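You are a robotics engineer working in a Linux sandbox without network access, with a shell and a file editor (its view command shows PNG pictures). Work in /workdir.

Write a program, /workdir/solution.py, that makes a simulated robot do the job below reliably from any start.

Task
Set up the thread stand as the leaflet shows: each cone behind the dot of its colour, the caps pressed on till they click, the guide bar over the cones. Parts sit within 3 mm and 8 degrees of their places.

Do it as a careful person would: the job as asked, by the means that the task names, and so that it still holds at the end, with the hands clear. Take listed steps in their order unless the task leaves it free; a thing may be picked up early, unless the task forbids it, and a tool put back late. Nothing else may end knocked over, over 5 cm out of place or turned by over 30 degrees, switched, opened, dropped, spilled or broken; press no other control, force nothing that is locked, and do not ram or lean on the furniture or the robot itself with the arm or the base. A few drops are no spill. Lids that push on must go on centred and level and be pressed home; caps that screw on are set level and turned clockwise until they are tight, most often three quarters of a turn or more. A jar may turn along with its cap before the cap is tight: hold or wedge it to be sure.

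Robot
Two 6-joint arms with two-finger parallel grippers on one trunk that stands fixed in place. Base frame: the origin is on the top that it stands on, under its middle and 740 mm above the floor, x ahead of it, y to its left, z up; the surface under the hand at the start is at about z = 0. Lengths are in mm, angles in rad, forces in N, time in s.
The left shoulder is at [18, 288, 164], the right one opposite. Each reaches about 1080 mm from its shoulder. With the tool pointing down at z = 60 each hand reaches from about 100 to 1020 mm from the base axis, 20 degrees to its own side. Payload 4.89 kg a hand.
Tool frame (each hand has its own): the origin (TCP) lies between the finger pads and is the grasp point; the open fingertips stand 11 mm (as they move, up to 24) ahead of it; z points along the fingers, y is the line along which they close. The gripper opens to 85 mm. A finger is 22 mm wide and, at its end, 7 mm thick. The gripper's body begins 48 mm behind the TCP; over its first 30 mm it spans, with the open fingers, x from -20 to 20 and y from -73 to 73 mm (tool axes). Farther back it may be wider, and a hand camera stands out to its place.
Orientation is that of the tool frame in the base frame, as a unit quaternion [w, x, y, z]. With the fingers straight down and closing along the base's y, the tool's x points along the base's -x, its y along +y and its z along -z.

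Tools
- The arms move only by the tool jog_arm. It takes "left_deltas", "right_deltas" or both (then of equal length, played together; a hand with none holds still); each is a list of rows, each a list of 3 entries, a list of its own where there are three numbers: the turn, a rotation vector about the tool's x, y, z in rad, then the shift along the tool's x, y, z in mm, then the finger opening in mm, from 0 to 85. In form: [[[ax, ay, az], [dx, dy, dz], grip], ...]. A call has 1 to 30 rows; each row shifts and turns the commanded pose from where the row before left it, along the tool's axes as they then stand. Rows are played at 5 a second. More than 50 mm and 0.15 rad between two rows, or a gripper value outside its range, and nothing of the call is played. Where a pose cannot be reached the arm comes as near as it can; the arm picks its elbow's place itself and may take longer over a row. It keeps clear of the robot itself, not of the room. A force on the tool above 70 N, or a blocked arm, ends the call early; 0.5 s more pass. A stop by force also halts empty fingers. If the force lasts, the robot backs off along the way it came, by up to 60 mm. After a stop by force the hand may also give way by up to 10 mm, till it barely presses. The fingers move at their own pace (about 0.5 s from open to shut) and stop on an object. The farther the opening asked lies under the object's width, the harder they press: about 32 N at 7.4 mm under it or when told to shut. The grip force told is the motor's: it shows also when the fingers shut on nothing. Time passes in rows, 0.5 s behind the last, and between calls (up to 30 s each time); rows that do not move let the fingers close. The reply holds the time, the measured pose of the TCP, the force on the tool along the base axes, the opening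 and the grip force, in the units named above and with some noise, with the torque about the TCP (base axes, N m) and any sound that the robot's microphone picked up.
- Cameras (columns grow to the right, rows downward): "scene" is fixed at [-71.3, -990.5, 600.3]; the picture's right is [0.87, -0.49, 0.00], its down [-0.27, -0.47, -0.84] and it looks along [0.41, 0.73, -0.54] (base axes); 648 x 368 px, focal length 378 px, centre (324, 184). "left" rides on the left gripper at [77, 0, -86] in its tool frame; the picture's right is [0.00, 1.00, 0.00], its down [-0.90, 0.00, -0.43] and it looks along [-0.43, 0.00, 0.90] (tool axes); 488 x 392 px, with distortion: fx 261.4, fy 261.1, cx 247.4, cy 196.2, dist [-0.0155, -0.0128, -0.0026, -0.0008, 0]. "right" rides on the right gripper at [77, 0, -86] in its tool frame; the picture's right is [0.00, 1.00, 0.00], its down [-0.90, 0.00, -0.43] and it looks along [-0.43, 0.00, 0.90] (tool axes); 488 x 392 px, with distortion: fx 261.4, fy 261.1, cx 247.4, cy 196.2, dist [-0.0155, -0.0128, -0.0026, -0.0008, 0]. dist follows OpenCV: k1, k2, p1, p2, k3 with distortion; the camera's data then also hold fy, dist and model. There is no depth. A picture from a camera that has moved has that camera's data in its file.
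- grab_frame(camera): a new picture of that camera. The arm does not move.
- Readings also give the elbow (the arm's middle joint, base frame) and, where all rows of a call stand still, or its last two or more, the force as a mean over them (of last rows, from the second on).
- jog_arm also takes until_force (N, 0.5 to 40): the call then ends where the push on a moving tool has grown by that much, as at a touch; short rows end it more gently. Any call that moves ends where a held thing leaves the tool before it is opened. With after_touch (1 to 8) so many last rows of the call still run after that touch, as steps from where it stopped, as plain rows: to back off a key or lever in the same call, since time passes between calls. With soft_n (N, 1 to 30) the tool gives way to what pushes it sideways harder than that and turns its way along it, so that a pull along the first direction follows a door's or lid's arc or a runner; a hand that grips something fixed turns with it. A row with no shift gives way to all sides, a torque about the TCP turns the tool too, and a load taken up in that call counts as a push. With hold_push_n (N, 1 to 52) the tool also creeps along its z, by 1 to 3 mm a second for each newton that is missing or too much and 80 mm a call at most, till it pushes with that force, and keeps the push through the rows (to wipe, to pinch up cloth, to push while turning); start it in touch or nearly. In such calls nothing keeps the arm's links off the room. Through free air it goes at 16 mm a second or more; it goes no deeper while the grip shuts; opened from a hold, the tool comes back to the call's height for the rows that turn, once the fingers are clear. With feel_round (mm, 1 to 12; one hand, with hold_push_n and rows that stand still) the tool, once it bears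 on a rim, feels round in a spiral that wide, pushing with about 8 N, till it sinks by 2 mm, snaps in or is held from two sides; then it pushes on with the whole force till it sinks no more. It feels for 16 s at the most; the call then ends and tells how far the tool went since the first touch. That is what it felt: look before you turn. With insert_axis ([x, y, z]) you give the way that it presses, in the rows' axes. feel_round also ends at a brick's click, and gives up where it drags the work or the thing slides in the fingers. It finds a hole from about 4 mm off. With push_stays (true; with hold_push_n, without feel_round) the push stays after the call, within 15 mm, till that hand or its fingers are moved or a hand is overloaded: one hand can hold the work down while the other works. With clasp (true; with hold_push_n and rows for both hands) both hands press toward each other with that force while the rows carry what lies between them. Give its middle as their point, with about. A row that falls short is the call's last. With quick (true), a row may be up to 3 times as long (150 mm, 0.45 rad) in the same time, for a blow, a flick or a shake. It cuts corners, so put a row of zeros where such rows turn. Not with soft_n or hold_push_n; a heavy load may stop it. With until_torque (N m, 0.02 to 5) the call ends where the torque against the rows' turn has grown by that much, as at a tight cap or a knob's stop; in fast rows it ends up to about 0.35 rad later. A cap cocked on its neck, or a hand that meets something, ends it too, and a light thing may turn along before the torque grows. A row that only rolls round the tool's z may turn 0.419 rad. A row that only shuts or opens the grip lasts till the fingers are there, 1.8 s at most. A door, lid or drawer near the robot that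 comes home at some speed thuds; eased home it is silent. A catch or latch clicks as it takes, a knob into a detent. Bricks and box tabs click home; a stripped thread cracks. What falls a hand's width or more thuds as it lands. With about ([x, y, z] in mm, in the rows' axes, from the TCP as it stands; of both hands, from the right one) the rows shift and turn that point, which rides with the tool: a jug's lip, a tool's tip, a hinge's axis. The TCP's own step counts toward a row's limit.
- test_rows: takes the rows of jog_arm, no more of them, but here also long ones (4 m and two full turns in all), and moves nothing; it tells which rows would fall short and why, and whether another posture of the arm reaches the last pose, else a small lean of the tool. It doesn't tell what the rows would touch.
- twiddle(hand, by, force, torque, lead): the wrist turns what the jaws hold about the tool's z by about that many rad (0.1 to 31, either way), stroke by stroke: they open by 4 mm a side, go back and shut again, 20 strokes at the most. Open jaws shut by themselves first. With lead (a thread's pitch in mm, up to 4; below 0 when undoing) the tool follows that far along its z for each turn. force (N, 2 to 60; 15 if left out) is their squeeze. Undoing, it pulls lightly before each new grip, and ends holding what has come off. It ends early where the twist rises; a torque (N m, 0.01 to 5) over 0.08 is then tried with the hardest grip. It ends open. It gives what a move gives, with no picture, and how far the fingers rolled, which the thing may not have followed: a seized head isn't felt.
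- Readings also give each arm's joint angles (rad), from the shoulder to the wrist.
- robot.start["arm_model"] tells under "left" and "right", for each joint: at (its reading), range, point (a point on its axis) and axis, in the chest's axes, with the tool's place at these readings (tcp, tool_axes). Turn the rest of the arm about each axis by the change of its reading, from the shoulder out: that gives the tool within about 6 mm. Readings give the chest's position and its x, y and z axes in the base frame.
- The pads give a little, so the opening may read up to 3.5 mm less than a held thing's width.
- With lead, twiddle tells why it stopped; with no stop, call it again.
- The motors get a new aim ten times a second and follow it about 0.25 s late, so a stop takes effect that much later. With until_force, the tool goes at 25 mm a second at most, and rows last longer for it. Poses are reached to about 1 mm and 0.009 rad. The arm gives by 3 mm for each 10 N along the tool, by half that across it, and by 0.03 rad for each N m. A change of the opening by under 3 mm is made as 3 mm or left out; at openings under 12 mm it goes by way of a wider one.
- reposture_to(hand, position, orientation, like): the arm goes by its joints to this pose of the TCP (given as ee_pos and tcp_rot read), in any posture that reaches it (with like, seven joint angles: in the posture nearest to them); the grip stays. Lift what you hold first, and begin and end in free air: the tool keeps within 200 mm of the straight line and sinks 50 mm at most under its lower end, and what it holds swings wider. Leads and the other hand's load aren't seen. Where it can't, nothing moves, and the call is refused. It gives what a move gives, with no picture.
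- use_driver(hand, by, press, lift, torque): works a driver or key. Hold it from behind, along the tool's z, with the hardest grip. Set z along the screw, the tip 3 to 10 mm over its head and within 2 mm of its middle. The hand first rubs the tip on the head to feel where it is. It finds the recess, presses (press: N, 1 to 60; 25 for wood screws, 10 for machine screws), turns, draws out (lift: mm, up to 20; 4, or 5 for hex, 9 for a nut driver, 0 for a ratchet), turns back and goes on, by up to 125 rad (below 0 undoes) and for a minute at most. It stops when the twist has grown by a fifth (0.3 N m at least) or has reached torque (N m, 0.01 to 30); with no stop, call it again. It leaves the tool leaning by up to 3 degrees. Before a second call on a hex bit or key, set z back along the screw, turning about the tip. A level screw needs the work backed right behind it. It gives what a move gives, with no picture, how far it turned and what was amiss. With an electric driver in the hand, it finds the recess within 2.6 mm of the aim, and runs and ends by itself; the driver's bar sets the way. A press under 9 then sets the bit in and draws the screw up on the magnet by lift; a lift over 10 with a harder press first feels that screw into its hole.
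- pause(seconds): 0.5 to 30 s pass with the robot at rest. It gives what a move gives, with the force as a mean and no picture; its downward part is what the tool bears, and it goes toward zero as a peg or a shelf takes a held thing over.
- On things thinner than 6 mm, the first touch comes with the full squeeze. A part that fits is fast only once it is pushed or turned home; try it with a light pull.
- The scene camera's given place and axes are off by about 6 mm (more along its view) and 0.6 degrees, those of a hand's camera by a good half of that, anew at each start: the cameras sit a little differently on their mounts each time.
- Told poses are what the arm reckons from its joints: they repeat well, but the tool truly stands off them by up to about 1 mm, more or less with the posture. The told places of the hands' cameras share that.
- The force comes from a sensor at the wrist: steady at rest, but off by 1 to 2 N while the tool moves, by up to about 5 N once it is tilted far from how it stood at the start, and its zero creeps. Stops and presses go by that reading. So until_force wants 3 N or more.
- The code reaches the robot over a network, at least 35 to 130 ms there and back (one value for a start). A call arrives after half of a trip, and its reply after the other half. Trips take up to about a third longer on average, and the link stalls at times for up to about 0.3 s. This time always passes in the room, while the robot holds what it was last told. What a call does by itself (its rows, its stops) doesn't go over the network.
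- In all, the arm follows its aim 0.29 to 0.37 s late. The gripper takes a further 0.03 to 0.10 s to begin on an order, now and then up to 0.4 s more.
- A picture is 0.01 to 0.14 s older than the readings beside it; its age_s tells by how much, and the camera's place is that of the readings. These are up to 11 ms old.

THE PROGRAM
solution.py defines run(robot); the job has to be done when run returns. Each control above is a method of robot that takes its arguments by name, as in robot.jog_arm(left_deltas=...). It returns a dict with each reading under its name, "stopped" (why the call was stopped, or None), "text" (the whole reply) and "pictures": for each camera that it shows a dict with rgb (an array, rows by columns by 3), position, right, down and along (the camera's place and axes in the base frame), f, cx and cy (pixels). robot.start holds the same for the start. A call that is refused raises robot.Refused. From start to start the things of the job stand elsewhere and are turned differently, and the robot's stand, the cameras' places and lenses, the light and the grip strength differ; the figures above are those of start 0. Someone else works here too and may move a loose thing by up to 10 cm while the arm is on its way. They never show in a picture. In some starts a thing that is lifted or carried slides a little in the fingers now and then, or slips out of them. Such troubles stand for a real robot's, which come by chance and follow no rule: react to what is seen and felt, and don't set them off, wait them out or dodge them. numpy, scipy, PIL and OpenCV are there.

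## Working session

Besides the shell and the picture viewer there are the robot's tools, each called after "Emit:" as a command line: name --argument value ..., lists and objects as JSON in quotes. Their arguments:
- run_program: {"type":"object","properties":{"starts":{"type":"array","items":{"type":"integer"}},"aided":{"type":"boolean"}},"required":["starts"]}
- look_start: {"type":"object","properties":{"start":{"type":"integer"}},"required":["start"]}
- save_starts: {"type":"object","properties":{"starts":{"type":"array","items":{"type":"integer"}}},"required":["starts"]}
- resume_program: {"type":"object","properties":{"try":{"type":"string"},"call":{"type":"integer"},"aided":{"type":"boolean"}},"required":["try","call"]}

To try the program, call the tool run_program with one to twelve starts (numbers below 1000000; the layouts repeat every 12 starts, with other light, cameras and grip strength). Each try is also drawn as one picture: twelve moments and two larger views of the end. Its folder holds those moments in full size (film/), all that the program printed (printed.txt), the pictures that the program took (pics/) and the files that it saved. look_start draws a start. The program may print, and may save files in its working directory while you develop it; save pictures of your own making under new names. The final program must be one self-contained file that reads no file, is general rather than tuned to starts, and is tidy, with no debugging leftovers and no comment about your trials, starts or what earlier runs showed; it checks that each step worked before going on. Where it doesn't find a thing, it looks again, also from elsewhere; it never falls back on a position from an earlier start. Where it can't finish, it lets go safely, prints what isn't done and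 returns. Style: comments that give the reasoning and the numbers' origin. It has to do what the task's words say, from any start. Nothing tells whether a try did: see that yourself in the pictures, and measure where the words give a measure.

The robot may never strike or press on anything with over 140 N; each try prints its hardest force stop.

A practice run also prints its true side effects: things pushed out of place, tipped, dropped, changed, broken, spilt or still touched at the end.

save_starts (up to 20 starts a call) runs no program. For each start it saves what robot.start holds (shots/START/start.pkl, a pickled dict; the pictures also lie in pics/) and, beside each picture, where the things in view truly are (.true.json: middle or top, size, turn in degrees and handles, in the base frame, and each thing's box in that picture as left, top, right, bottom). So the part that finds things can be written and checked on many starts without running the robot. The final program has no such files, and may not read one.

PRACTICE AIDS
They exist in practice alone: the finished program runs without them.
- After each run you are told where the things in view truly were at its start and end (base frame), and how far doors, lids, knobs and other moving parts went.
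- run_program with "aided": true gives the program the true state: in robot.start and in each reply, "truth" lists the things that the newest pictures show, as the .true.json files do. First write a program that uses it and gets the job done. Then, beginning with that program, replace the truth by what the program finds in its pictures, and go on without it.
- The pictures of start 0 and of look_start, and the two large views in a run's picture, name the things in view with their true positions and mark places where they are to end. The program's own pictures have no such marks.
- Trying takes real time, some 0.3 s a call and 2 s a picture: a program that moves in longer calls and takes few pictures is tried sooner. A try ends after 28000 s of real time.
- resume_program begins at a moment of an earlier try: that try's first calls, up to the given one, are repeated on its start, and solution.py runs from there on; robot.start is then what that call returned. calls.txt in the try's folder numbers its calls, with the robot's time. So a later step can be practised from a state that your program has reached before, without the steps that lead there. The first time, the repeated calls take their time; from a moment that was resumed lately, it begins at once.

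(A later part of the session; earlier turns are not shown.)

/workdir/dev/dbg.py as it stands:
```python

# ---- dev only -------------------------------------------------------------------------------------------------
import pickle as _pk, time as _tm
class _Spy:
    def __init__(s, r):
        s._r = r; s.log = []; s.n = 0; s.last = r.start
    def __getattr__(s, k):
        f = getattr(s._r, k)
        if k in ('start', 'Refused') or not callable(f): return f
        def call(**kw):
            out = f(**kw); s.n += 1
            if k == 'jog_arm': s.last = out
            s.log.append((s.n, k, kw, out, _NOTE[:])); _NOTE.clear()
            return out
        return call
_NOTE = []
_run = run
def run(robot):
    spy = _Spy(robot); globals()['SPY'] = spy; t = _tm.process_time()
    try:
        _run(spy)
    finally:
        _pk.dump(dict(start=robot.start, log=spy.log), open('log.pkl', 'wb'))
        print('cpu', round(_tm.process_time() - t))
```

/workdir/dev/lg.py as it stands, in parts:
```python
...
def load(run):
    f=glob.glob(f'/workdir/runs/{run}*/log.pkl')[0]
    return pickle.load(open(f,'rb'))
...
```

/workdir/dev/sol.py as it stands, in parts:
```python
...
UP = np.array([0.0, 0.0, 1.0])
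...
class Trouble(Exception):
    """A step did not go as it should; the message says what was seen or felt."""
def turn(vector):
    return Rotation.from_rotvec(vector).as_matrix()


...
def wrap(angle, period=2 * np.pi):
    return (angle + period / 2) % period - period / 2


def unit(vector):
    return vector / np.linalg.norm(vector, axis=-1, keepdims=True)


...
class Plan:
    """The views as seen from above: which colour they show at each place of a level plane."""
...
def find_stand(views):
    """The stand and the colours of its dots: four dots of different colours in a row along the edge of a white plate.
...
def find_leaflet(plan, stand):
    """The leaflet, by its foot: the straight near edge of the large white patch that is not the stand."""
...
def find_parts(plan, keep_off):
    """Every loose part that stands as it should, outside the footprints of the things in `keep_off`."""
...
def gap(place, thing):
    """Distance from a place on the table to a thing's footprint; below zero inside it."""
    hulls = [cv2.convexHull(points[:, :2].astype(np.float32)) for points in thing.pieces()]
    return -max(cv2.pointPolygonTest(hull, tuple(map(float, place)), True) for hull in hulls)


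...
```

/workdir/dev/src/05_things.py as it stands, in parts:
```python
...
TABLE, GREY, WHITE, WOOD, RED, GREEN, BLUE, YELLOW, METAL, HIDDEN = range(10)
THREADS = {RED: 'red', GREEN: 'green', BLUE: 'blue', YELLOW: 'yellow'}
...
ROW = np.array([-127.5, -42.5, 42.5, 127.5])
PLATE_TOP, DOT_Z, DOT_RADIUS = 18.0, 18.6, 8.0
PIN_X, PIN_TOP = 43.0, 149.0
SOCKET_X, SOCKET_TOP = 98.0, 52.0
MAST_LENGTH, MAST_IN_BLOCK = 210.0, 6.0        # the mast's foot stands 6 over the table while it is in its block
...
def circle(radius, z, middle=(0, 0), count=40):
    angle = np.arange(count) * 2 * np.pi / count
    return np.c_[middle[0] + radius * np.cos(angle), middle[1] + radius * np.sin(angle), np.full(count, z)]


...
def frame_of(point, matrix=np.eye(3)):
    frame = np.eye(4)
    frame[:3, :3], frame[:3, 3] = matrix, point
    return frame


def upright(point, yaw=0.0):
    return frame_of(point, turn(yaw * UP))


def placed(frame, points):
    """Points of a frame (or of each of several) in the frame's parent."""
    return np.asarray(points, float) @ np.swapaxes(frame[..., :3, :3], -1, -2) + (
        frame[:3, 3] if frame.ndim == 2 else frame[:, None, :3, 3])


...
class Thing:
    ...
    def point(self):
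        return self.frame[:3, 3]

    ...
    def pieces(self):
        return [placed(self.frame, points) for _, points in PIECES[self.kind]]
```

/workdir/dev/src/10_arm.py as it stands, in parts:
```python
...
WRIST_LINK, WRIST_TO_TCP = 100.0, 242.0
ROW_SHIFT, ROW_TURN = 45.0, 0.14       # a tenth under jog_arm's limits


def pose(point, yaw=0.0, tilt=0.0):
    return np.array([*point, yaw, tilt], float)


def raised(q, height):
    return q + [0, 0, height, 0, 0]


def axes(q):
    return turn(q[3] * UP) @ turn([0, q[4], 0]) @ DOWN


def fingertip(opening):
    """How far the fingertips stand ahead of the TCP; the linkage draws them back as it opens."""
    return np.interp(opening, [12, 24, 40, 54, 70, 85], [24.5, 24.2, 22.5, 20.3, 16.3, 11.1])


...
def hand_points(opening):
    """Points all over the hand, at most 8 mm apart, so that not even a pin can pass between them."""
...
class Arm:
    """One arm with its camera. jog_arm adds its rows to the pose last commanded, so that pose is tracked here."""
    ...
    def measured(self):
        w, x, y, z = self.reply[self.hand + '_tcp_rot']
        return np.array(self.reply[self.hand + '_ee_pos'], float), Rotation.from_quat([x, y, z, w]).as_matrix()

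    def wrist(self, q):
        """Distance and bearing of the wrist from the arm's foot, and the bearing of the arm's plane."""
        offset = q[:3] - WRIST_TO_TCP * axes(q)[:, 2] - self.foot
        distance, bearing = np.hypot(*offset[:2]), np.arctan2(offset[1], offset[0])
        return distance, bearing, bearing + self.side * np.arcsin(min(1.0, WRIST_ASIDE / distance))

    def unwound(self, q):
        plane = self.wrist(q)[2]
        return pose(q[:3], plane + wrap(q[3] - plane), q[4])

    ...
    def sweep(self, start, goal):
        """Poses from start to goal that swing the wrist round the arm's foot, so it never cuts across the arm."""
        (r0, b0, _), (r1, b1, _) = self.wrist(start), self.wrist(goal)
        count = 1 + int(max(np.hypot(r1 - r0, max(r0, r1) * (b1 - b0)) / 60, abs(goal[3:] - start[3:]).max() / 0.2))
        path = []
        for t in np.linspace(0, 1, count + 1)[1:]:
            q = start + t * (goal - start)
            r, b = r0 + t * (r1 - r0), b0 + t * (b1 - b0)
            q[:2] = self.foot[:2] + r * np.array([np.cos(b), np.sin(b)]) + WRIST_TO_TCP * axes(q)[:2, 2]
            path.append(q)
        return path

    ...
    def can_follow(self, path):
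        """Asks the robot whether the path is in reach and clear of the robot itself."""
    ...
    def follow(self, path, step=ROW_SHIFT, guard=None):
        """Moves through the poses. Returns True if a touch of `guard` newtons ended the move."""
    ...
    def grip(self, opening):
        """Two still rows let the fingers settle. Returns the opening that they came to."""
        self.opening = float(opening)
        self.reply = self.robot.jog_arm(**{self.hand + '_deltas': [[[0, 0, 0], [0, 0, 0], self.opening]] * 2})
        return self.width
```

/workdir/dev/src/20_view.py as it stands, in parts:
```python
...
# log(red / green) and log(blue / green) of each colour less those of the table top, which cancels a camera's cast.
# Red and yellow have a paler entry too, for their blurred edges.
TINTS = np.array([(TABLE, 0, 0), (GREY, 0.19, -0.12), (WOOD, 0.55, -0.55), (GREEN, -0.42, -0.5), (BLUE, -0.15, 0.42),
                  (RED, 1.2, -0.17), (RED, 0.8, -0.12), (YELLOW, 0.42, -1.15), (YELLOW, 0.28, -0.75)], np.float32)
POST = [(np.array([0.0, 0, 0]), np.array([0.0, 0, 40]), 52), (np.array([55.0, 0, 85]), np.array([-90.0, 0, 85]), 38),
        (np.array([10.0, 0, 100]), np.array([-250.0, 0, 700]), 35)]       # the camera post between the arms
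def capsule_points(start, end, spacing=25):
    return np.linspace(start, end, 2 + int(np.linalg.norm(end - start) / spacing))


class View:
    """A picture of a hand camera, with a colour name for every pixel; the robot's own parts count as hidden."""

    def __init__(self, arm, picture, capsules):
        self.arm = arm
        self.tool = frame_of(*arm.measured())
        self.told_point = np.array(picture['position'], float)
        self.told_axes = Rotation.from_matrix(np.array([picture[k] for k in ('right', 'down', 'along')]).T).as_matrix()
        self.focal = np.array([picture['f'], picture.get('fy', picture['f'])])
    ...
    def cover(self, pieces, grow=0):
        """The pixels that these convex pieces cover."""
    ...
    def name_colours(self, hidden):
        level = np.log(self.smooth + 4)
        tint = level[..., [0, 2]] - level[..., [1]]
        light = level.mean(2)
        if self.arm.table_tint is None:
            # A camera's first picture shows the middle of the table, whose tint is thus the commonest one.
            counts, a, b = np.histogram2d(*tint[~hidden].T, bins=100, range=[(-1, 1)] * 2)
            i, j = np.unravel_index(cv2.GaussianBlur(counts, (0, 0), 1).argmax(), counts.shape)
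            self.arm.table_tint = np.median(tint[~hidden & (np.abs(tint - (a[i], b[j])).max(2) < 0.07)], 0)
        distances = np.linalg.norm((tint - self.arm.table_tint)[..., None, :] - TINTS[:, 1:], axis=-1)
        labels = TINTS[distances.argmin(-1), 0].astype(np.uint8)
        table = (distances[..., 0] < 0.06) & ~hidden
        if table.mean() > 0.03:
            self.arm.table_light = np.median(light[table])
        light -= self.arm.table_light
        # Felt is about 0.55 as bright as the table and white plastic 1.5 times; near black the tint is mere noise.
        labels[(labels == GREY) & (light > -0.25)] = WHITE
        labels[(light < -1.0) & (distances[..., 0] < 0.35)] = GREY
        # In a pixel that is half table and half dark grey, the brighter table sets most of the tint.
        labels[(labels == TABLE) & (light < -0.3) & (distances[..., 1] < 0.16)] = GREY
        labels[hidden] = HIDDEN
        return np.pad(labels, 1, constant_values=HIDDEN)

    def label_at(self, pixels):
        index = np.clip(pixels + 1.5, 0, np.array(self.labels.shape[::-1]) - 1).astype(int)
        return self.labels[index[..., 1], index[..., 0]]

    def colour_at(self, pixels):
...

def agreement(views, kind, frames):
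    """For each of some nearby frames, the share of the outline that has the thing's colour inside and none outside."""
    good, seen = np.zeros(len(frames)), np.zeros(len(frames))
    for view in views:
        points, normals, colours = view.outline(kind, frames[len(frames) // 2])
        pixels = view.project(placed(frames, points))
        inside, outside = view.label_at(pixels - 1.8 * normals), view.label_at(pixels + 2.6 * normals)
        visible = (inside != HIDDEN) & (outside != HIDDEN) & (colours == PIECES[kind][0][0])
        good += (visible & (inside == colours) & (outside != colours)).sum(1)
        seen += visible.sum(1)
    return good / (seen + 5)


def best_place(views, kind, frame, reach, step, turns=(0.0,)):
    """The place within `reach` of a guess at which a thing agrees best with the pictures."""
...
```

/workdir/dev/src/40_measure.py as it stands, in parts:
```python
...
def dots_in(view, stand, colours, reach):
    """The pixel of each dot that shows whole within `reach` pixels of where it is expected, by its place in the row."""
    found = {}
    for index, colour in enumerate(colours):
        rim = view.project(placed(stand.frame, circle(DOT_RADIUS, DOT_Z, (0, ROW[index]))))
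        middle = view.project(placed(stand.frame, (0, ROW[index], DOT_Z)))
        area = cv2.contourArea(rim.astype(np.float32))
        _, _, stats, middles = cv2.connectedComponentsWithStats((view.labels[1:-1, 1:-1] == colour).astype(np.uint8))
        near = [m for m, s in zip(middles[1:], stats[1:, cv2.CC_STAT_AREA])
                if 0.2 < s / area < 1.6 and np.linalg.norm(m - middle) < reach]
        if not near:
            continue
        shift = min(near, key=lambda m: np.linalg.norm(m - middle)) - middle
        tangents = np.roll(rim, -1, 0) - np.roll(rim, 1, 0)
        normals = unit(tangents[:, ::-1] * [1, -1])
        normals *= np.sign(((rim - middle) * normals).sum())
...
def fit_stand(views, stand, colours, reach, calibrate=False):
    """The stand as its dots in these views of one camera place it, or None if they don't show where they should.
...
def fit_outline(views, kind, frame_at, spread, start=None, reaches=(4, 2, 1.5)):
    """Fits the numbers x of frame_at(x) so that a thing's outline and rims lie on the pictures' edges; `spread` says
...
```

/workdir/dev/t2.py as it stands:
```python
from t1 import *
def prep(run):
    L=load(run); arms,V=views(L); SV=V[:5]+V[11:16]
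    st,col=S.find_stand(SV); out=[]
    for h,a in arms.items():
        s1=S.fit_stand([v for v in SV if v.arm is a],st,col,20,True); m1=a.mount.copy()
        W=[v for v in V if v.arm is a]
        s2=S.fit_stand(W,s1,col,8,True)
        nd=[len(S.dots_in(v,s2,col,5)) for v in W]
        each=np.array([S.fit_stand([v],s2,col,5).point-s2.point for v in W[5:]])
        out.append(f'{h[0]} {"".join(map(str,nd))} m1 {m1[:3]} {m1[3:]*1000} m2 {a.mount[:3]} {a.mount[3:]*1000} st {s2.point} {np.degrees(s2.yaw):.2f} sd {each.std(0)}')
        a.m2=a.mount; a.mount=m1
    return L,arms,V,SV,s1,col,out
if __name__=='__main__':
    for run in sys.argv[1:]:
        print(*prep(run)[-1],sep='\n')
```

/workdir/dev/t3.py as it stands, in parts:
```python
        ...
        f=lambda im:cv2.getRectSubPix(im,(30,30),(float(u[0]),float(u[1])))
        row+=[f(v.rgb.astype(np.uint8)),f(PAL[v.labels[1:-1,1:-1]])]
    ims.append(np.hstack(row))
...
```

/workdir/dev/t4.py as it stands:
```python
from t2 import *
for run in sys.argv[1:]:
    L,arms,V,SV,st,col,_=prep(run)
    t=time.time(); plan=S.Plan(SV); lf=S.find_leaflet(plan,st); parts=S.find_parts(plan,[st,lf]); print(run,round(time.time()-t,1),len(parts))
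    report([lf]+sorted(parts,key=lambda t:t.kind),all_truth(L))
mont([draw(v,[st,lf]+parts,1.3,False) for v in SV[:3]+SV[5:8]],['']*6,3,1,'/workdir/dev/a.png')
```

```bash
cd /workdir/dev/src
sed -i 's|max(r0, r1) \* (b1 - b0)) / 60, abs(goal\[3:\] - start\[3:\]).max() / 0.2))|max(r0, r1) * (b1 - b0)) / 40, abs(goal[3:] - start[3:]).max() / 0.13))|' 10_arm.py
python3 - <<'E'
p='20_view.py'; s=open(p).read()
a=s.index("POST = "); b=s.index("class View")
post=s[a:b]; s=s[:a].rstrip('\n')+'\n\n\n'+s[b:]
s=s.replace("def agreement(views, kind, frames):","def agreement(views, kind, frames, behind=()):")
s=s.replace('''inside and none outside."""''','''inside and none outside.
    Stretches in front of the pieces `behind`, which have the same colour, are left out."""''')
s=s.replace("        good += (visible","        if behind:\n            visible &= ~view.pick(view.cover(behind, 4), pixels)\n        good += (visible")
s=s.replace('''    def label_at(self, pixels):
        index = np.clip(pixels + 1.5, 0, np.array(self.labels.shape[::-1]) - 1).astype(int)
        return self.labels[index[..., 1], index[..., 0]]
''','''    @staticmethod
    def pick(image, pixels):
        index = np.clip(pixels + 0.5, 0, np.array(image.shape[::-1]) - 1).astype(int)
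        return image[index[..., 1], index[..., 0]]

    def label_at(self, pixels):
        return self.pick(self.labels, pixels)
''')
s=s.replace('''        labels[hidden] = HIDDEN
        return np.pad(labels, 1, constant_values=HIDDEN)''','''        labels[hidden] = labels[[0, -1]] = labels[:, [0, -1]] = HIDDEN      # the rim stands for all beyond it
        return labels''')
s=s.replace("(RED, 1.2, -0.17), (RED, 0.8, -0.12),","(RED, 1.2, -0.17), (RED, 0.8, -0.12), (WOOD, 0.42, -0.38),\n                 ").replace("# Red and yellow have","# Red, wood and yellow have")
open(p,'w').write(s)
p='10_arm.py'; s=open(p).read()
s=s.replace("# a tenth under jog_arm's limits\n\n\n","# a tenth under jog_arm's limits\n"+post)
open(p,'w').write(s)
p='40_measure.py'; s=open(p).read()
s=s.replace("view.labels[1:-1, 1:-1]","view.labels")
open(p,'w').write(s)
E
sed -i 's/labels\[1:-1,1:-1\]/labels/g' ../*.py
cat > 50_room.py <<'E'
# ---------------------------------------------------------------------------------------------------------------
# Keeping clear. Everything stands on the table, so a map of heights will do: a pose that is clear in it is also
# clear all the way up from there.
# ---------------------------------------------------------------------------------------------------------------

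class Room:
    CORNER, SIZE, CELL = np.array([-400.0, -1100.0]), (750, 1100), 2.0

    def __init__(self, things):
        self.pieces = sorted((points for thing in things for points in thing.pieces()), key=lambda p: p[:, 2].max())
        # The wall is somewhere behind the leaflet, so the arms stay in front of the leaflet's back.
        self.wall = max([p[:, 0].max() for thing in things if thing.kind == 'leaflet' for p in thing.pieces()] + [740])
        self.maps = {}

    def heights(self, margin):
        """The map with every footprint widened by a margin."""
        if margin not in self.maps:
            heights = np.full(self.SIZE, -np.inf, np.float32)
            for points in self.pieces:
                widened = (points[:, None, :2] + circle(margin, 0, count=12)[:, :2]).reshape(-1, 2)
                hull = cv2.convexHull(np.round((widened - self.CORNER)[:, ::-1] / self.CELL * 16).astype(np.int32))
                cv2.fillConvexPoly(heights, hull, float(points[:, 2].max()), shift=4)
            heights[int((self.wall - margin - self.CORNER[0]) / self.CELL):] = 5000
            self.maps[margin] = heights
        return self.maps[margin]

    def overlap(self, points, margin):
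        """How far these points would have to rise to be over everything within the margin of them."""
        cells = np.clip(np.round((points[:, :2] - self.CORNER) / self.CELL).astype(int), 0, np.array(self.SIZE) - 1)
        return (self.heights(margin)[cells[:, 0], cells[:, 1]] - points[:, 2]).max()

    def arm_overlap(self, links, q, tool_points, margin):
        """The same for an arm at a pose: its links, and the points that ride with its tool."""
        return max(self.overlap(placed(frame_of(q[:3], axes(q)), tool_points), margin),
                   *(self.overlap(capsule_points(start, end) - radius * UP, radius + 5) for start, end, radius in links[2:]))


def distance_to(capsules, points):
    """Least distance from some points to the surfaces of some capsules."""
    least = np.inf
    for start, end, radius in capsules:
        along = np.clip((points - start) @ (end - start) / ((end - start) @ (end - start)), 0, 1)
        least = min(least, np.linalg.norm(points - start - along[:, None] * (end - start), axis=1).min() - radius)
    return least


def self_clearance(links, q, tool_points, others):
    """Least distance from an arm's hand, load and wrist to its own foot and upper arm, and to other capsules."""
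    near = links[:3] + others
    return min(distance_to(near, placed(frame_of(q[:3], axes(q)), tool_points[::4])),
               *(distance_to(near, capsule_points(start, end)) - radius for start, end, radius in links[5:]))


E
cat > 60_job.py <<'E'
# ---------------------------------------------------------------------------------------------------------------
# The job.
# ---------------------------------------------------------------------------------------------------------------

@dataclass(frozen=True)
class Handling:
    name: str
    opening: float                     # before the grip: some 5 mm free on each side, more where it may lean
    width: float                       # of the part where it is held
    tip_z: float                       # of the fingertips over the part's underside
    entry: float                       # of the underside when it reaches what it goes on or into
    seat: float                        # of the underside when it is home
    squeeze: float = 0.0               # the opening asked for; 0 gives the full 32 N


HANDLING = {
    # Felt squashes, and its 9.2 mm hole with it: at 50 of 54 mm the pad is held with 2 N and still fits the 8 mm pin.
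    'pad': Handling('felt pad', 64, 50.5, 1.8, PIN_TOP, PLATE_TOP, squeeze=50),
    'holder': Handling('cone holder', 41, 29, 31, PIN_TOP, PLATE_TOP + 9),
    **{name: Handling(name + ' cone', 58, 44.5, 73, PIN_TOP, PLATE_TOP + 13) for name in THREADS.values()},
    'cap': Handling('cap', 33, 22, 5.2, PIN_TOP, 137),
    'mast': Handling('mast', 30, 12, 170, SOCKET_TOP, PLATE_TOP),
    'bar': Handling('guide bar', 38, 24, 5.5, PLATE_TOP + MAST_LENGTH, PLATE_TOP + MAST_LENGTH - 20),
}

# Poses of the left hand (mirrored for the right) that show the table from the arms' feet to the leaflet. They are
# high enough to need no knowledge of what stands there.
SURVEY = [(340, 40, 420, 0, 0.3), (430, 190, 420, 0, 0), (400, 330, 420, -0.2, 0.5), (400, 590, 420, 0.25, 0.4),
          (450, 470, 420, 0, 0.05)]
PARK = (420, 520, 430, 0, 0)
# Poses in the stand's frame whose heights, turns and leans tell a camera's shift from its turn.
CALIBRATION = [(20, -30, 290, 0.9, 0), (20, 30, 290, -0.9, 0), (40, 0, 300, 0, 0.5), (43, -40, 190, 0, 0),
               (43, 40, 190, 0, 0.4)]
# The chamfers catch a part within about 1.5 mm, so places 2 mm apart leave no gap; depth (x) is the least sure.
PECKS = [(0, 0), (2, 0), (-2, 0), (1, 1.8), (-1, -1.8), (1, -1.8), (-1, 1.8), (4, 0), (-4, 0)]
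TOUCH = 4.0                            # the force reading is off by up to 2 N while the tool moves
HOVER = 70.0


class Job:
    def __init__(self, robot):
        self.robot = robot
        self.arms = [Arm(robot, hand) for hand in ('left', 'right')]
        self.active = None             # the arm at work; the other is parked
        self.stand = self.colours = self.leaflet = None
        self.loose = []
        self.fitted = []               # in the stand's frame
        self.load = None               # what the active hand holds, in its tool frame

    # --- Moving ------------------------------------------------------------------------------------------------

    def things(self):
        on_stand = [Thing(thing.kind, self.stand.frame @ thing.frame) for thing in self.fitted]
        return [thing for thing in (self.stand, self.leaflet) if thing] + on_stand + self.loose

    def other(self, arm):
        return self.arms[1 - self.arms.index(arm)]

    def parked(self, arm):
        return np.array(PARK) * [1, arm.side, 1, 1, 1]

    def tool_points(self, opening):
        points = [hand_points(opening)]
        for piece in self.load.pieces() if self.load else []:
            points += [np.linspace(piece, np.roll(piece, k, 0), 200 // len(piece) + 1).reshape(-1, 3) for k in (2, 4)]
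        return np.vstack(points)

    def route(self, arm, goal, then=()):
        """Straight up, across at a height that clears everything by 20 mm, and straight down to the goal.
        None if the arm can't go that way and on through the poses `then`."""
        room, points = Room(self.things()), self.tool_points(arm.opening)
        start, goal = arm.q, arm.unwound(goal)
        level = max(start[2], goal[2])
        across = arm.sweep(raised(start, level - start[2]), raised(goal, level - goal[2]))
        links = [arm.links(q) for q in across]
        if any(link is None for link in links):
            return None
        rise = max(0, *(room.arm_overlap(link, q, points, 15) + 20 for link, q in zip(links, across)))
        others = POST + self.other(arm).links(self.parked(self.other(arm)))
        for extra in (0, 60, 140) if rise < 500 else ():
            path = [raised(q, rise + extra) for q in [raised(start, level - start[2])] + across]
            links = [arm.links(q) for q in path]
            # The robot keeps its links apart by itself, but it doesn't know what the hand holds.
            if all(link and self_clearance(link, q, points, others) > 0 for link, q in zip(links, path)) \
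                    and arm.can_follow(path + [goal, *then]):
                return path + [goal]
        return None

    def travel(self, arm, goal):
        self.use(arm)
        path = self.route(arm, goal)
        if path is None:
            raise Trouble(f'no clear way for the {arm.hand} arm to {goal[:3].round()}')
        arm.follow(path)

    def use(self, arm):
        if self.active not in (None, arm):
            self.travel(self.active, self.parked(self.active))
        self.active = arm

    def lower(self, arm, depth, step=5, guard=TOUCH):
        """Straight down. Returns True if it touched something."""
        return arm.follow([raised(arm.q, -depth)], step, guard)

    # --- Looking -----------------------------------------------------------------------------------------------

    def look(self, arm):
        picture = self.robot.grab_frame(camera=arm.hand)['pictures'][arm.hand]
        other = self.other(arm)
        return View(arm, picture, POST + (arm.links(arm.q) or [])[:5] + (other.links(other.q) or []))

    def survey_views(self):
        views = []
        for arm in sorted(self.arms, key=lambda arm: arm is not self.active):
            self.use(arm)
            arm.opening = 85.0
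            for q in np.array(SURVEY) * [1, arm.side, 1, arm.side, 1]:
                self.travel(arm, q)
                views.append(self.look(arm))
        return views

    def find_things(self, views):
        plan = Plan(views)
        self.leaflet = find_leaflet(plan, self.stand) or self.leaflet
        self.loose = find_parts(plan, [thing for thing in (self.stand, self.leaflet) if thing])
        if not any(thing.kind == 'mast' for thing in self.fitted):
            self.loose += [Thing('mast', block.frame @ frame_of(MAST_IN_BLOCK * UP))
                           for block in self.loose if block.kind == 'block']

    def get_ready(self):
        """Lifts the hands clear, finds everything and calibrates both cameras."""
        for arm in self.arms:
            arm.follow([raised(arm.q, PARK[2] - arm.q[2])])
        for arm in self.arms:
            arm.follow(arm.sweep(arm.q, self.parked(arm)))
        views = self.survey_views()
        stand, self.colours = find_stand(views)
        if stand is None:
            raise Trouble('the stand is not to be seen')
        for arm in self.arms:
            self.stand = fit_stand([view for view in views if view.arm is arm], stand, self.colours, 25, True) or stand
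        self.find_things(views)
        for arm in self.arms[::-1]:
            own = [view for view in views if view.arm is arm]
            for q in CALIBRATION:
                self.travel(arm, pose(placed(self.stand.frame, q[:3]), self.stand.yaw + q[3], q[4]))
                own.append(self.look(arm))
            stand = fit_stand(own, self.stand, self.colours, 25, True)
            if stand is None:
                raise Trouble('the dots do not agree between the pictures')
            self.stand = stand
        self.find_things(views)

    def survey(self):
        views = self.survey_views()
        stand = fit_stand(views, self.stand, self.colours, 10) or find_stand(views)[0]
        if stand is None:
            raise Trouble('the stand is not to be seen')
        self.stand = stand
        self.find_things(views)

    # --- Taking ------------------------------------------------------------------------------------------------

    @staticmethod
    def grip_pose(thing, yaw, tilt):
        """The pose at which the fingers take a thing. A leaning finger takes it near its lowest corner."""
        handling = HANDLING[thing.kind]
        aside = 7.7 * min(1.0, tilt / 0.6)
        spot = placed(thing.frame, handling.tip_z * UP) + (11 - aside) * np.sin(tilt) * UP
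        return pose(spot - axes(pose(spot, yaw, tilt)) @ (-aside, 0, fingertip(handling.width)), yaw, tilt)

    def plan_grip(self, thing):
        """The arm, grip and way there: as upright, roomy and little turned as the neighbours and the robot allow."""
        handling = HANDLING[thing.kind]
        room = Room([other for other in self.things() if other is not thing])
        points = np.vstack([hand_points(handling.opening), hand_points(handling.width)[::3]])
        yaws = thing.yaw + {'bar': np.zeros(1), 'mast': np.arange(4) * np.pi / 2}.get(thing.kind, np.arange(24) * np.pi / 12)
        options = []
        for arm, yaw, tilt in itertools.product(self.arms, yaws, (0, 0.3, 0.55, 0.75)):
            q = arm.unwound(self.grip_pose(thing, yaw, tilt))
            roll, links = abs(q[3] - arm.wrist(q)[2]), arm.links(q)
            others = POST + self.other(arm).links(self.parked(self.other(arm)))
            if links is None or roll > 2.8 or self_clearance(links, q, points, others) < 8:
                continue
            tightness = next((cost for margin, cost in ((9, 0), (5, 1.5), (2, 7)) if
                              room.arm_overlap(links, q, points, margin) < -3), None)
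            if tightness is not None:
                cost = tightness + 8 * tilt + 0.4 * roll + 0.3 * abs(q[3]) + np.linalg.norm(q[:3] - arm.foot) / 200
                options.append((cost + 0.5 * (arm is not self.active), arm, q))
        for _, arm, q in sorted(options, key=lambda option: option[0])[:60]:
            self.use(arm)
            arm.opening = handling.opening
            path = self.route(arm, raised(q, HOVER), then=[q])
            if path:
                return arm, q, path
        raise Trouble(f'no grip on the {handling.name} clears its neighbours')

    def locate(self, view, thing):
        """A thing's place from close by."""
        if thing.kind == 'mast':
            block = self.locate(view, min((t for t in self.loose if t.kind == 'block'), key=lambda t: gap(thing.point[:2], t)))
            return self.locate_mast(view, block.frame @ frame_of(MAST_IN_BLOCK * UP))
        turns = np.radians(np.arange(-6, 7, 2)) if thing.kind in ('bar', 'block') else (0.0,)
        rough = best_place([view], thing.kind, thing.frame, 8, 1, turns)
        if rough.match < 0.5:
            raise Trouble(f'the {thing.kind} is not where it was')

        def frame_at(x):
            return upright(rough.point + x[:3], rough.yaw + x[3])

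        x, share = fit_outline([view], thing.kind, frame_at, (2, 2, 0.4, 0.03 if len(turns) > 1 else 1e-4))
        note('locate', thing.kind, frame_at(x), rough.match, share)
        return Thing(thing.kind, frame_at(x), share)

    def locate_mast(self, view, frame):
        """The mast stands loose in its hole and may lean by 0.03 either way."""
        def frame_at(x):
            return frame @ frame_of((0, 0, 0), turn((x[0], x[1], 0)))

        x, share = fit_outline([view], 'mast', frame_at, (0.02, 0.02), reaches=(8, 4, 2, 1.5))
        note('locate', 'mast', frame_at(x), x, share)
        return Thing('mast', frame_at(x), share)

    def take(self, thing):
        handling = HANDLING[thing.kind]
        arm, q, path = self.plan_grip(thing)
        arm.follow(path)
        seen = self.locate(self.look(arm), thing)
        q = self.grip_pose(seen, q[3] + (wrap(seen.yaw - thing.yaw) if thing.kind in ('bar', 'mast') else 0), q[4])
        arm.follow([raised(q, HOVER - 15)])
        if arm.follow([q], 5, TOUCH) and arm.q[2] > q[2] + 2:
            raise Trouble(f'the hand touched something {arm.q[2] - q[2]:.0f} mm short of the {handling.name}')
        if abs(arm.grip(handling.squeeze) - handling.width) > 3:
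            raise Trouble(f'the fingers shut to {arm.width} mm on the {handling.name}')
        # The jaws bring the part to their middle, and square ones in line with them.
        held = np.linalg.inv(frame_of(*arm.measured())) @ seen.frame
        rise = unit(held[:3, 2] * [1, 0, 1])
        self.load = Thing(thing.kind, frame_of(held[:3, 3] * [1, 0, 1], np.c_[np.cross([0, 1, 0], rise), [0, 1, 0], rise]))
        self.loose.remove(thing)
        arm.follow([raised(arm.q, 40)], 10)
        return arm

    # --- Fitting -----------------------------------------------------------------------------------------------

    def pose_for_load(self, point, yaw):
        """The pose at which the held part stands upright with its underside at a point."""
        rise = self.load.frame[:3, 2]
        q = pose(point, yaw, np.arctan2(rise[0], -rise[2]))
        return pose(point - axes(q) @ self.load.point, yaw, q[4])

    def load_point(self, arm):
        return placed(frame_of(*arm.measured()), self.load.point)

    def bring(self, arm, point):
        """Moves the held part's underside to a point close by, reckoned from where the arm truly rests."""
        arm.follow([arm.q + [*(point - self.load_point(arm)), 0, 0]], 10, 2 * TOUCH)

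    def measure_load(self, view):
        """Finds how the part sits in the fingers."""
        kind = self.load.kind
        pivot = np.array([0, 0, fingertip(HANDLING[kind].width) - 5])
        squash = np.diag([1, view.arm.width / 54 if kind == 'pad' else 1, 1, 1])

        def held_at(x):
            return frame_of(pivot + x[:3], turn((0, x[3], 0))) @ frame_of(-pivot) @ self.load.frame

        x, share = fit_outline([view], kind, lambda x: view.tool @ held_at(x) @ squash, (1, 0.5, 0.5, 0.01))
        note('load', kind, view.tool @ held_at(x) @ squash, x, share)
        self.load = Thing(kind, held_at(x), share)

    def enter(self, arm, mouth):
        """Lowers the held part 7 mm past the mouth of its place. If it lands on the rim, it is tried beside there."""
        for x, y in PECKS:
            aim = mouth + self.stand.frame[:3, :2] @ (x, y)
            self.bring(arm, aim + 12 * UP)
            self.bring(arm, aim + 4 * UP)
            if not self.lower(arm, 11, step=1.5):
                return
            note('peck', self.load.kind, None, (x, y), self.load_point(arm)[2] - mouth[2])
            arm.follow([raised(arm.q, 10)])
        raise Trouble(f'the {HANDLING[self.load.kind].name} does not go in')

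    def put_on(self, arm, place):
        """Brings the held part to its place on the stand (x, y in the stand's frame) and lets go of it there."""
        kind = self.load.kind
        handling = HANDLING[kind]
        hover = max(handling.entry + 22, 0)
        self.travel(arm, self.pose_for_load(placed(self.stand.frame, (*place, hover)), self.stand.yaw))
        view = self.look(arm)
        stand = fit_stand([view], self.stand, self.colours, 10)
        if stand is None:
            raise Trouble('the dots are not where they were')
        self.stand = stand
        self.measure_load(view)
        arm.follow([self.pose_for_load(placed(stand.frame, (*place, hover - 4)), stand.yaw)])
        self.enter(arm, placed(stand.frame, (*place, handling.entry)))

        # The pin's top comes up to the palm before a pad or a holder is down; these slide the last of the way.
        to_seat = self.load_point(arm)[2] - stand.point[2] - handling.seat
        hand = placed(frame_of(arm.q[:3], axes(arm.q)), hand_points(handling.opening))
        room_below = -Room([stand]).overlap(hand, 3) - 5
        if kind in ('pad', 'holder'):
            depth = min(room_below, to_seat - 3)
            start = arm.q[2]
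            if self.lower(arm, depth, guard=8):
                raise Trouble(f'the {handling.name} sticks on its pin')
        else:
            if to_seat > 12:
                self.lower(arm, to_seat - 6, guard=8)
            self.lower(arm, 16, step=1.5, guard=20 if kind == 'cap' else 6)
            heard = arm.reply['text']
            off = self.load_point(arm)[2] - stand.point[2] - handling.seat
            note('seat', kind, None, off, 'snap' in heard)
            if abs(off) > 3:
                raise Trouble(f'the {handling.name} stops {off:.1f} mm over its seat')
        arm.grip(handling.opening)
        self.load = None
        self.fitted.append(Thing(kind, frame_of((*place, handling.seat))))
        self.travel(arm, pose(placed(stand.frame, (place[0] - 50, place[1], max(200, handling.entry + 70))), stand.yaw))
        view = self.look(arm)
        self.stand = fit_stand([view], self.stand, self.colours, 10) or self.stand
        frame = self.stand.frame @ self.fitted[-1].frame
        if kind == 'mast':
            self.fitted[-1].frame = np.linalg.inv(self.stand.frame) @ self.locate_mast(view, frame).frame
        else:
            behind = [p for t in self.things() if t.kind == 'pad' for p in t.pieces()] if kind == 'holder' else []
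            note('check', kind, frame, agreement([view], kind, frame[None], behind)[0])

    def steps(self):
        pins = [(PIN_X, y) for y in ROW]
        return ([('pad', pin) for pin in pins] + [('holder', pin) for pin in pins]
                + [(THREADS[colour], pin) for colour, pin in zip(self.colours, pins)] + [('cap', pin) for pin in pins]
                + [('mast', (SOCKET_X, 0)), ('bar', (SOCKET_X, 0))])

    def run(self):
        self.get_ready()
        for kind, place in self.steps():
            if kind == 'bar':
                place = placed(self.fitted[-1].frame, MAST_LENGTH * UP)[:2]
            for attempt in range(3):
                try:
                    spot = placed(self.stand.frame, (*place, 0))
                    thing = min((t for t in self.loose if t.kind == kind), key=lambda t: np.linalg.norm(t.point - spot), default=None)
                    if thing is None:
                        raise Trouble(f'no {kind} is to be seen')
                    self.put_on(self.take(thing), place)
                    break
                except Trouble as trouble:
                    print(f'{kind}: {trouble}')
                    note('trouble', kind, None, str(trouble))
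                    self.look(self.active)
                    if self.load:
                        self.active.grip(HANDLING[kind].opening) if self.active.width < 5 else None
                        self.active.follow([raised(self.active.q, 100)])
                        self.look(self.active)
                        return
                    self.survey()
            else:
                return
        self.travel(self.active, self.parked(self.active))
        print('done')


def run(robot):
    Job(robot).run()
E
cd /workdir; python3 - <<'E'
p='dev/dbg.py'; s=open(p).read()
s=s.replace("_NOTE = []","_NOTE = []\ndef note(*a): _NOTE.append(a)")
s=s.replace("        _pk.dump(dict(start=robot.start, log=spy.log)","        spy.log.append((spy.n+1,'end',{},{},_NOTE[:]))\n        _pk.dump(dict(start=robot.start, log=spy.log)")
open(p,'w').write(s)
E
dev/build.sh; python3 dev/t4.py 012_start{24,25,29,34} | sed 's/| hol[^|]*//g; s/| ?cap[^|]*//g; s/| cap[^|]*//g; s/| pad[^|]*//g'
cat > dev/t5.py <<'E'
from t2 import *
class R2(Fake):
    class Refused(Exception): pass
    def test_rows(s,**k): return {'text':'ok'}
for run in sys.argv[1:]:
    L,arms,V,SV,st,col,_=prep(run)
    for a in arms.values(): a.mount=a.m2
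    J=S.Job(R2(L['start'])); J.stand=st; J.colours=col; J.find_things(SV); J.use=lambda a:None
    for a in J.arms: q=J.parked(a); a.point=q[:3]; a.axes=S.axes(q)
    out=[]; t=time.time()
    for k in ['pad','holder','blue','red','green','yellow','cap','mast','bar']:
        for th in [t for t in J.loose if t.kind==k]:
            try:
                a,q,p=J.plan_grip(th)
                if q[4]>0 or a.side*q[1]<-30 or k=='bar': out.append(f'{k}{th.point[:2].round()} {a.hand[0]} y{q[3]:.1f} t{q[4]} h{p[1][2]:.0f}')
            except S.Trouble as e: out.append(f'!!{k}{th.point[:2].round()}')
            J.loose.remove(th)
    print(run,round(time.time()-t),*out,sep=' | ')
E
python3 dev/t5.py 012_start{24..35}
```

```text
012_start24 1.1 18
   ?lea 0.89 | bar 2/0d 0.89 | blo 2/-1d 0.83 | blu 1 0.85 | gre 2 0.87 | red 1 0.90 | yel 2 0.88
012_start25 1.6 18
   ?lea 0.88 | bar 0/-0d 0.91 | blo 3/1d 0.85 | blu 1 0.86 | gre 1 0.88 | red 1 0.94 | yel 2 0.83
012_start29 2.0 18
   ?lea 0.94 | bar 3/0d 0.88 | blo 1/-1d 0.74 | blu 1 0.89 | gre 1 0.91 | red 1 0.92 | yel 2 0.81
012_start34 1.8 18
   ?lea 0.85 | bar 4/0d 0.90 | blo 2/0d 0.82 | blu 3 0.89 | gre 2 0.89 | red 2 0.92 | yel 2 0.82
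012_start24 | 7 | holder[ 208. -502.] r y0.0 t0.3 h430 | holder[ 167. -341.] r y0.5 t0.55 h430 | cap[ 250. -358.] r y0.0 t0.3 h430 | bar[ 220. -142.] r y0.2 t0.0 h430
012_start25 | 6 | pad[252. 483.] l y-0.0 t0.3 h430 | pad[115. 550.] l y0.3 t0.55 h430 | holder[112.   2.] l y-0.3 t0.3 h430 | cap[258. 361.] l y0.0 t0.3 h430 | bar[197. 139.] l y-3.1 t0.0 h430
012_start26 | 6 | pad[214. 363.] l y-0.3 t0.3 h430 | holder[ 157. -283.] r y0.8 t0.3 h430 | holder[ 128. -557.] r y-0.5 t0.3 h430 | cap[ 208. -390.] r y0.3 t0.3 h430 | bar[257. -59.] r y-0.0 t0.0 h430
012_start27 | 6 | pad[190. 420.] l y0.0 t0.55 h430 | pad[157. 238.] l y0.0 t0.3 h430 | bar[240. -86.] r y-0.4 t0.0 h430
012_start28 | 6 | pad[130. -15.] r y0.5 t0.3 h430 | pad[218. 363.] l y-0.3 t0.3 h430 | holder[ 219. -438.] r y-0.0 t0.3 h430 | cap[ 215. -370.] r y0.3 t0.3 h430 | bar[ 270. -101.] r y-0.0 t0.0 h430
012_start29 | 6 | pad[120.   3.] l y-0.5 t0.3 h430 | pad[208. 429.] l y-0.5 t0.3 h430 | holder[ 180. -353.] r y0.3 t0.55 h430 | holder[  75. -258.] r y1.6 t0.3 h430 | bar[280.  25.] l y-0.0 t0.0 h430
012_start30 | 6 | pad[192. 333.] l y-0.8 t0.3 h430 | pad[127. 213.] l y-0.0 t0.3 h430 | pad[ 24. 266.] l y-1.8 t0.3 h430 | holder[ 209. -323.] r y0.3 t0.3 h430 | holder[ 217. -468.] r y0.0 t0.3 h430 | holder[ 119. -256.] r y1.0 t0.3 h430 | bar[184. -35.] r y-0.0 t0.0 h430
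012_start31 | 6 | pad[ 47. 206.] l y0.0 t0.3 h430 | holder[ 138. -282.] r y1.0 t0.3 h430 | holder[ 187. -542.] r y-0.3 t0.3 h430 | bar[ 252. -142.] r y0.0 t0.0 h430
012_start32 | 7 | pad[174. 372.] l y-0.5 t0.55 h430 | pad[116. -11.] r y0.5 t0.3 h430 | bar[274. -16.] r y0.0 t0.0 h430
012_start33 | 6 | pad[240. 373.] l y0.0 t0.3 h430 | holder[ 215. -397.] r y0.3 t0.3 h430 | bar[223. -26.] r y0.1 t0.0 h430
012_start34 | 6 | pad[202. 311.] l y-0.3 t0.3 h430 | holder[ 174. -358.] r y0.3 t0.55 h430 | cap[ 186. -263.] r y-0.0 t0.3 h430 | bar[197.   1.] l y-0.1 t0.0 h430
012_start35 | 6 | pad[215. 322.] l y0.0 t0.3 h430 | pad[106. 264.] l y-1.3 t0.3 h430 | holder[ 194. -543.] r y-0.3 t0.3 h430 | bar[259.  -8.] l y-0.2 t0.0 h430
```

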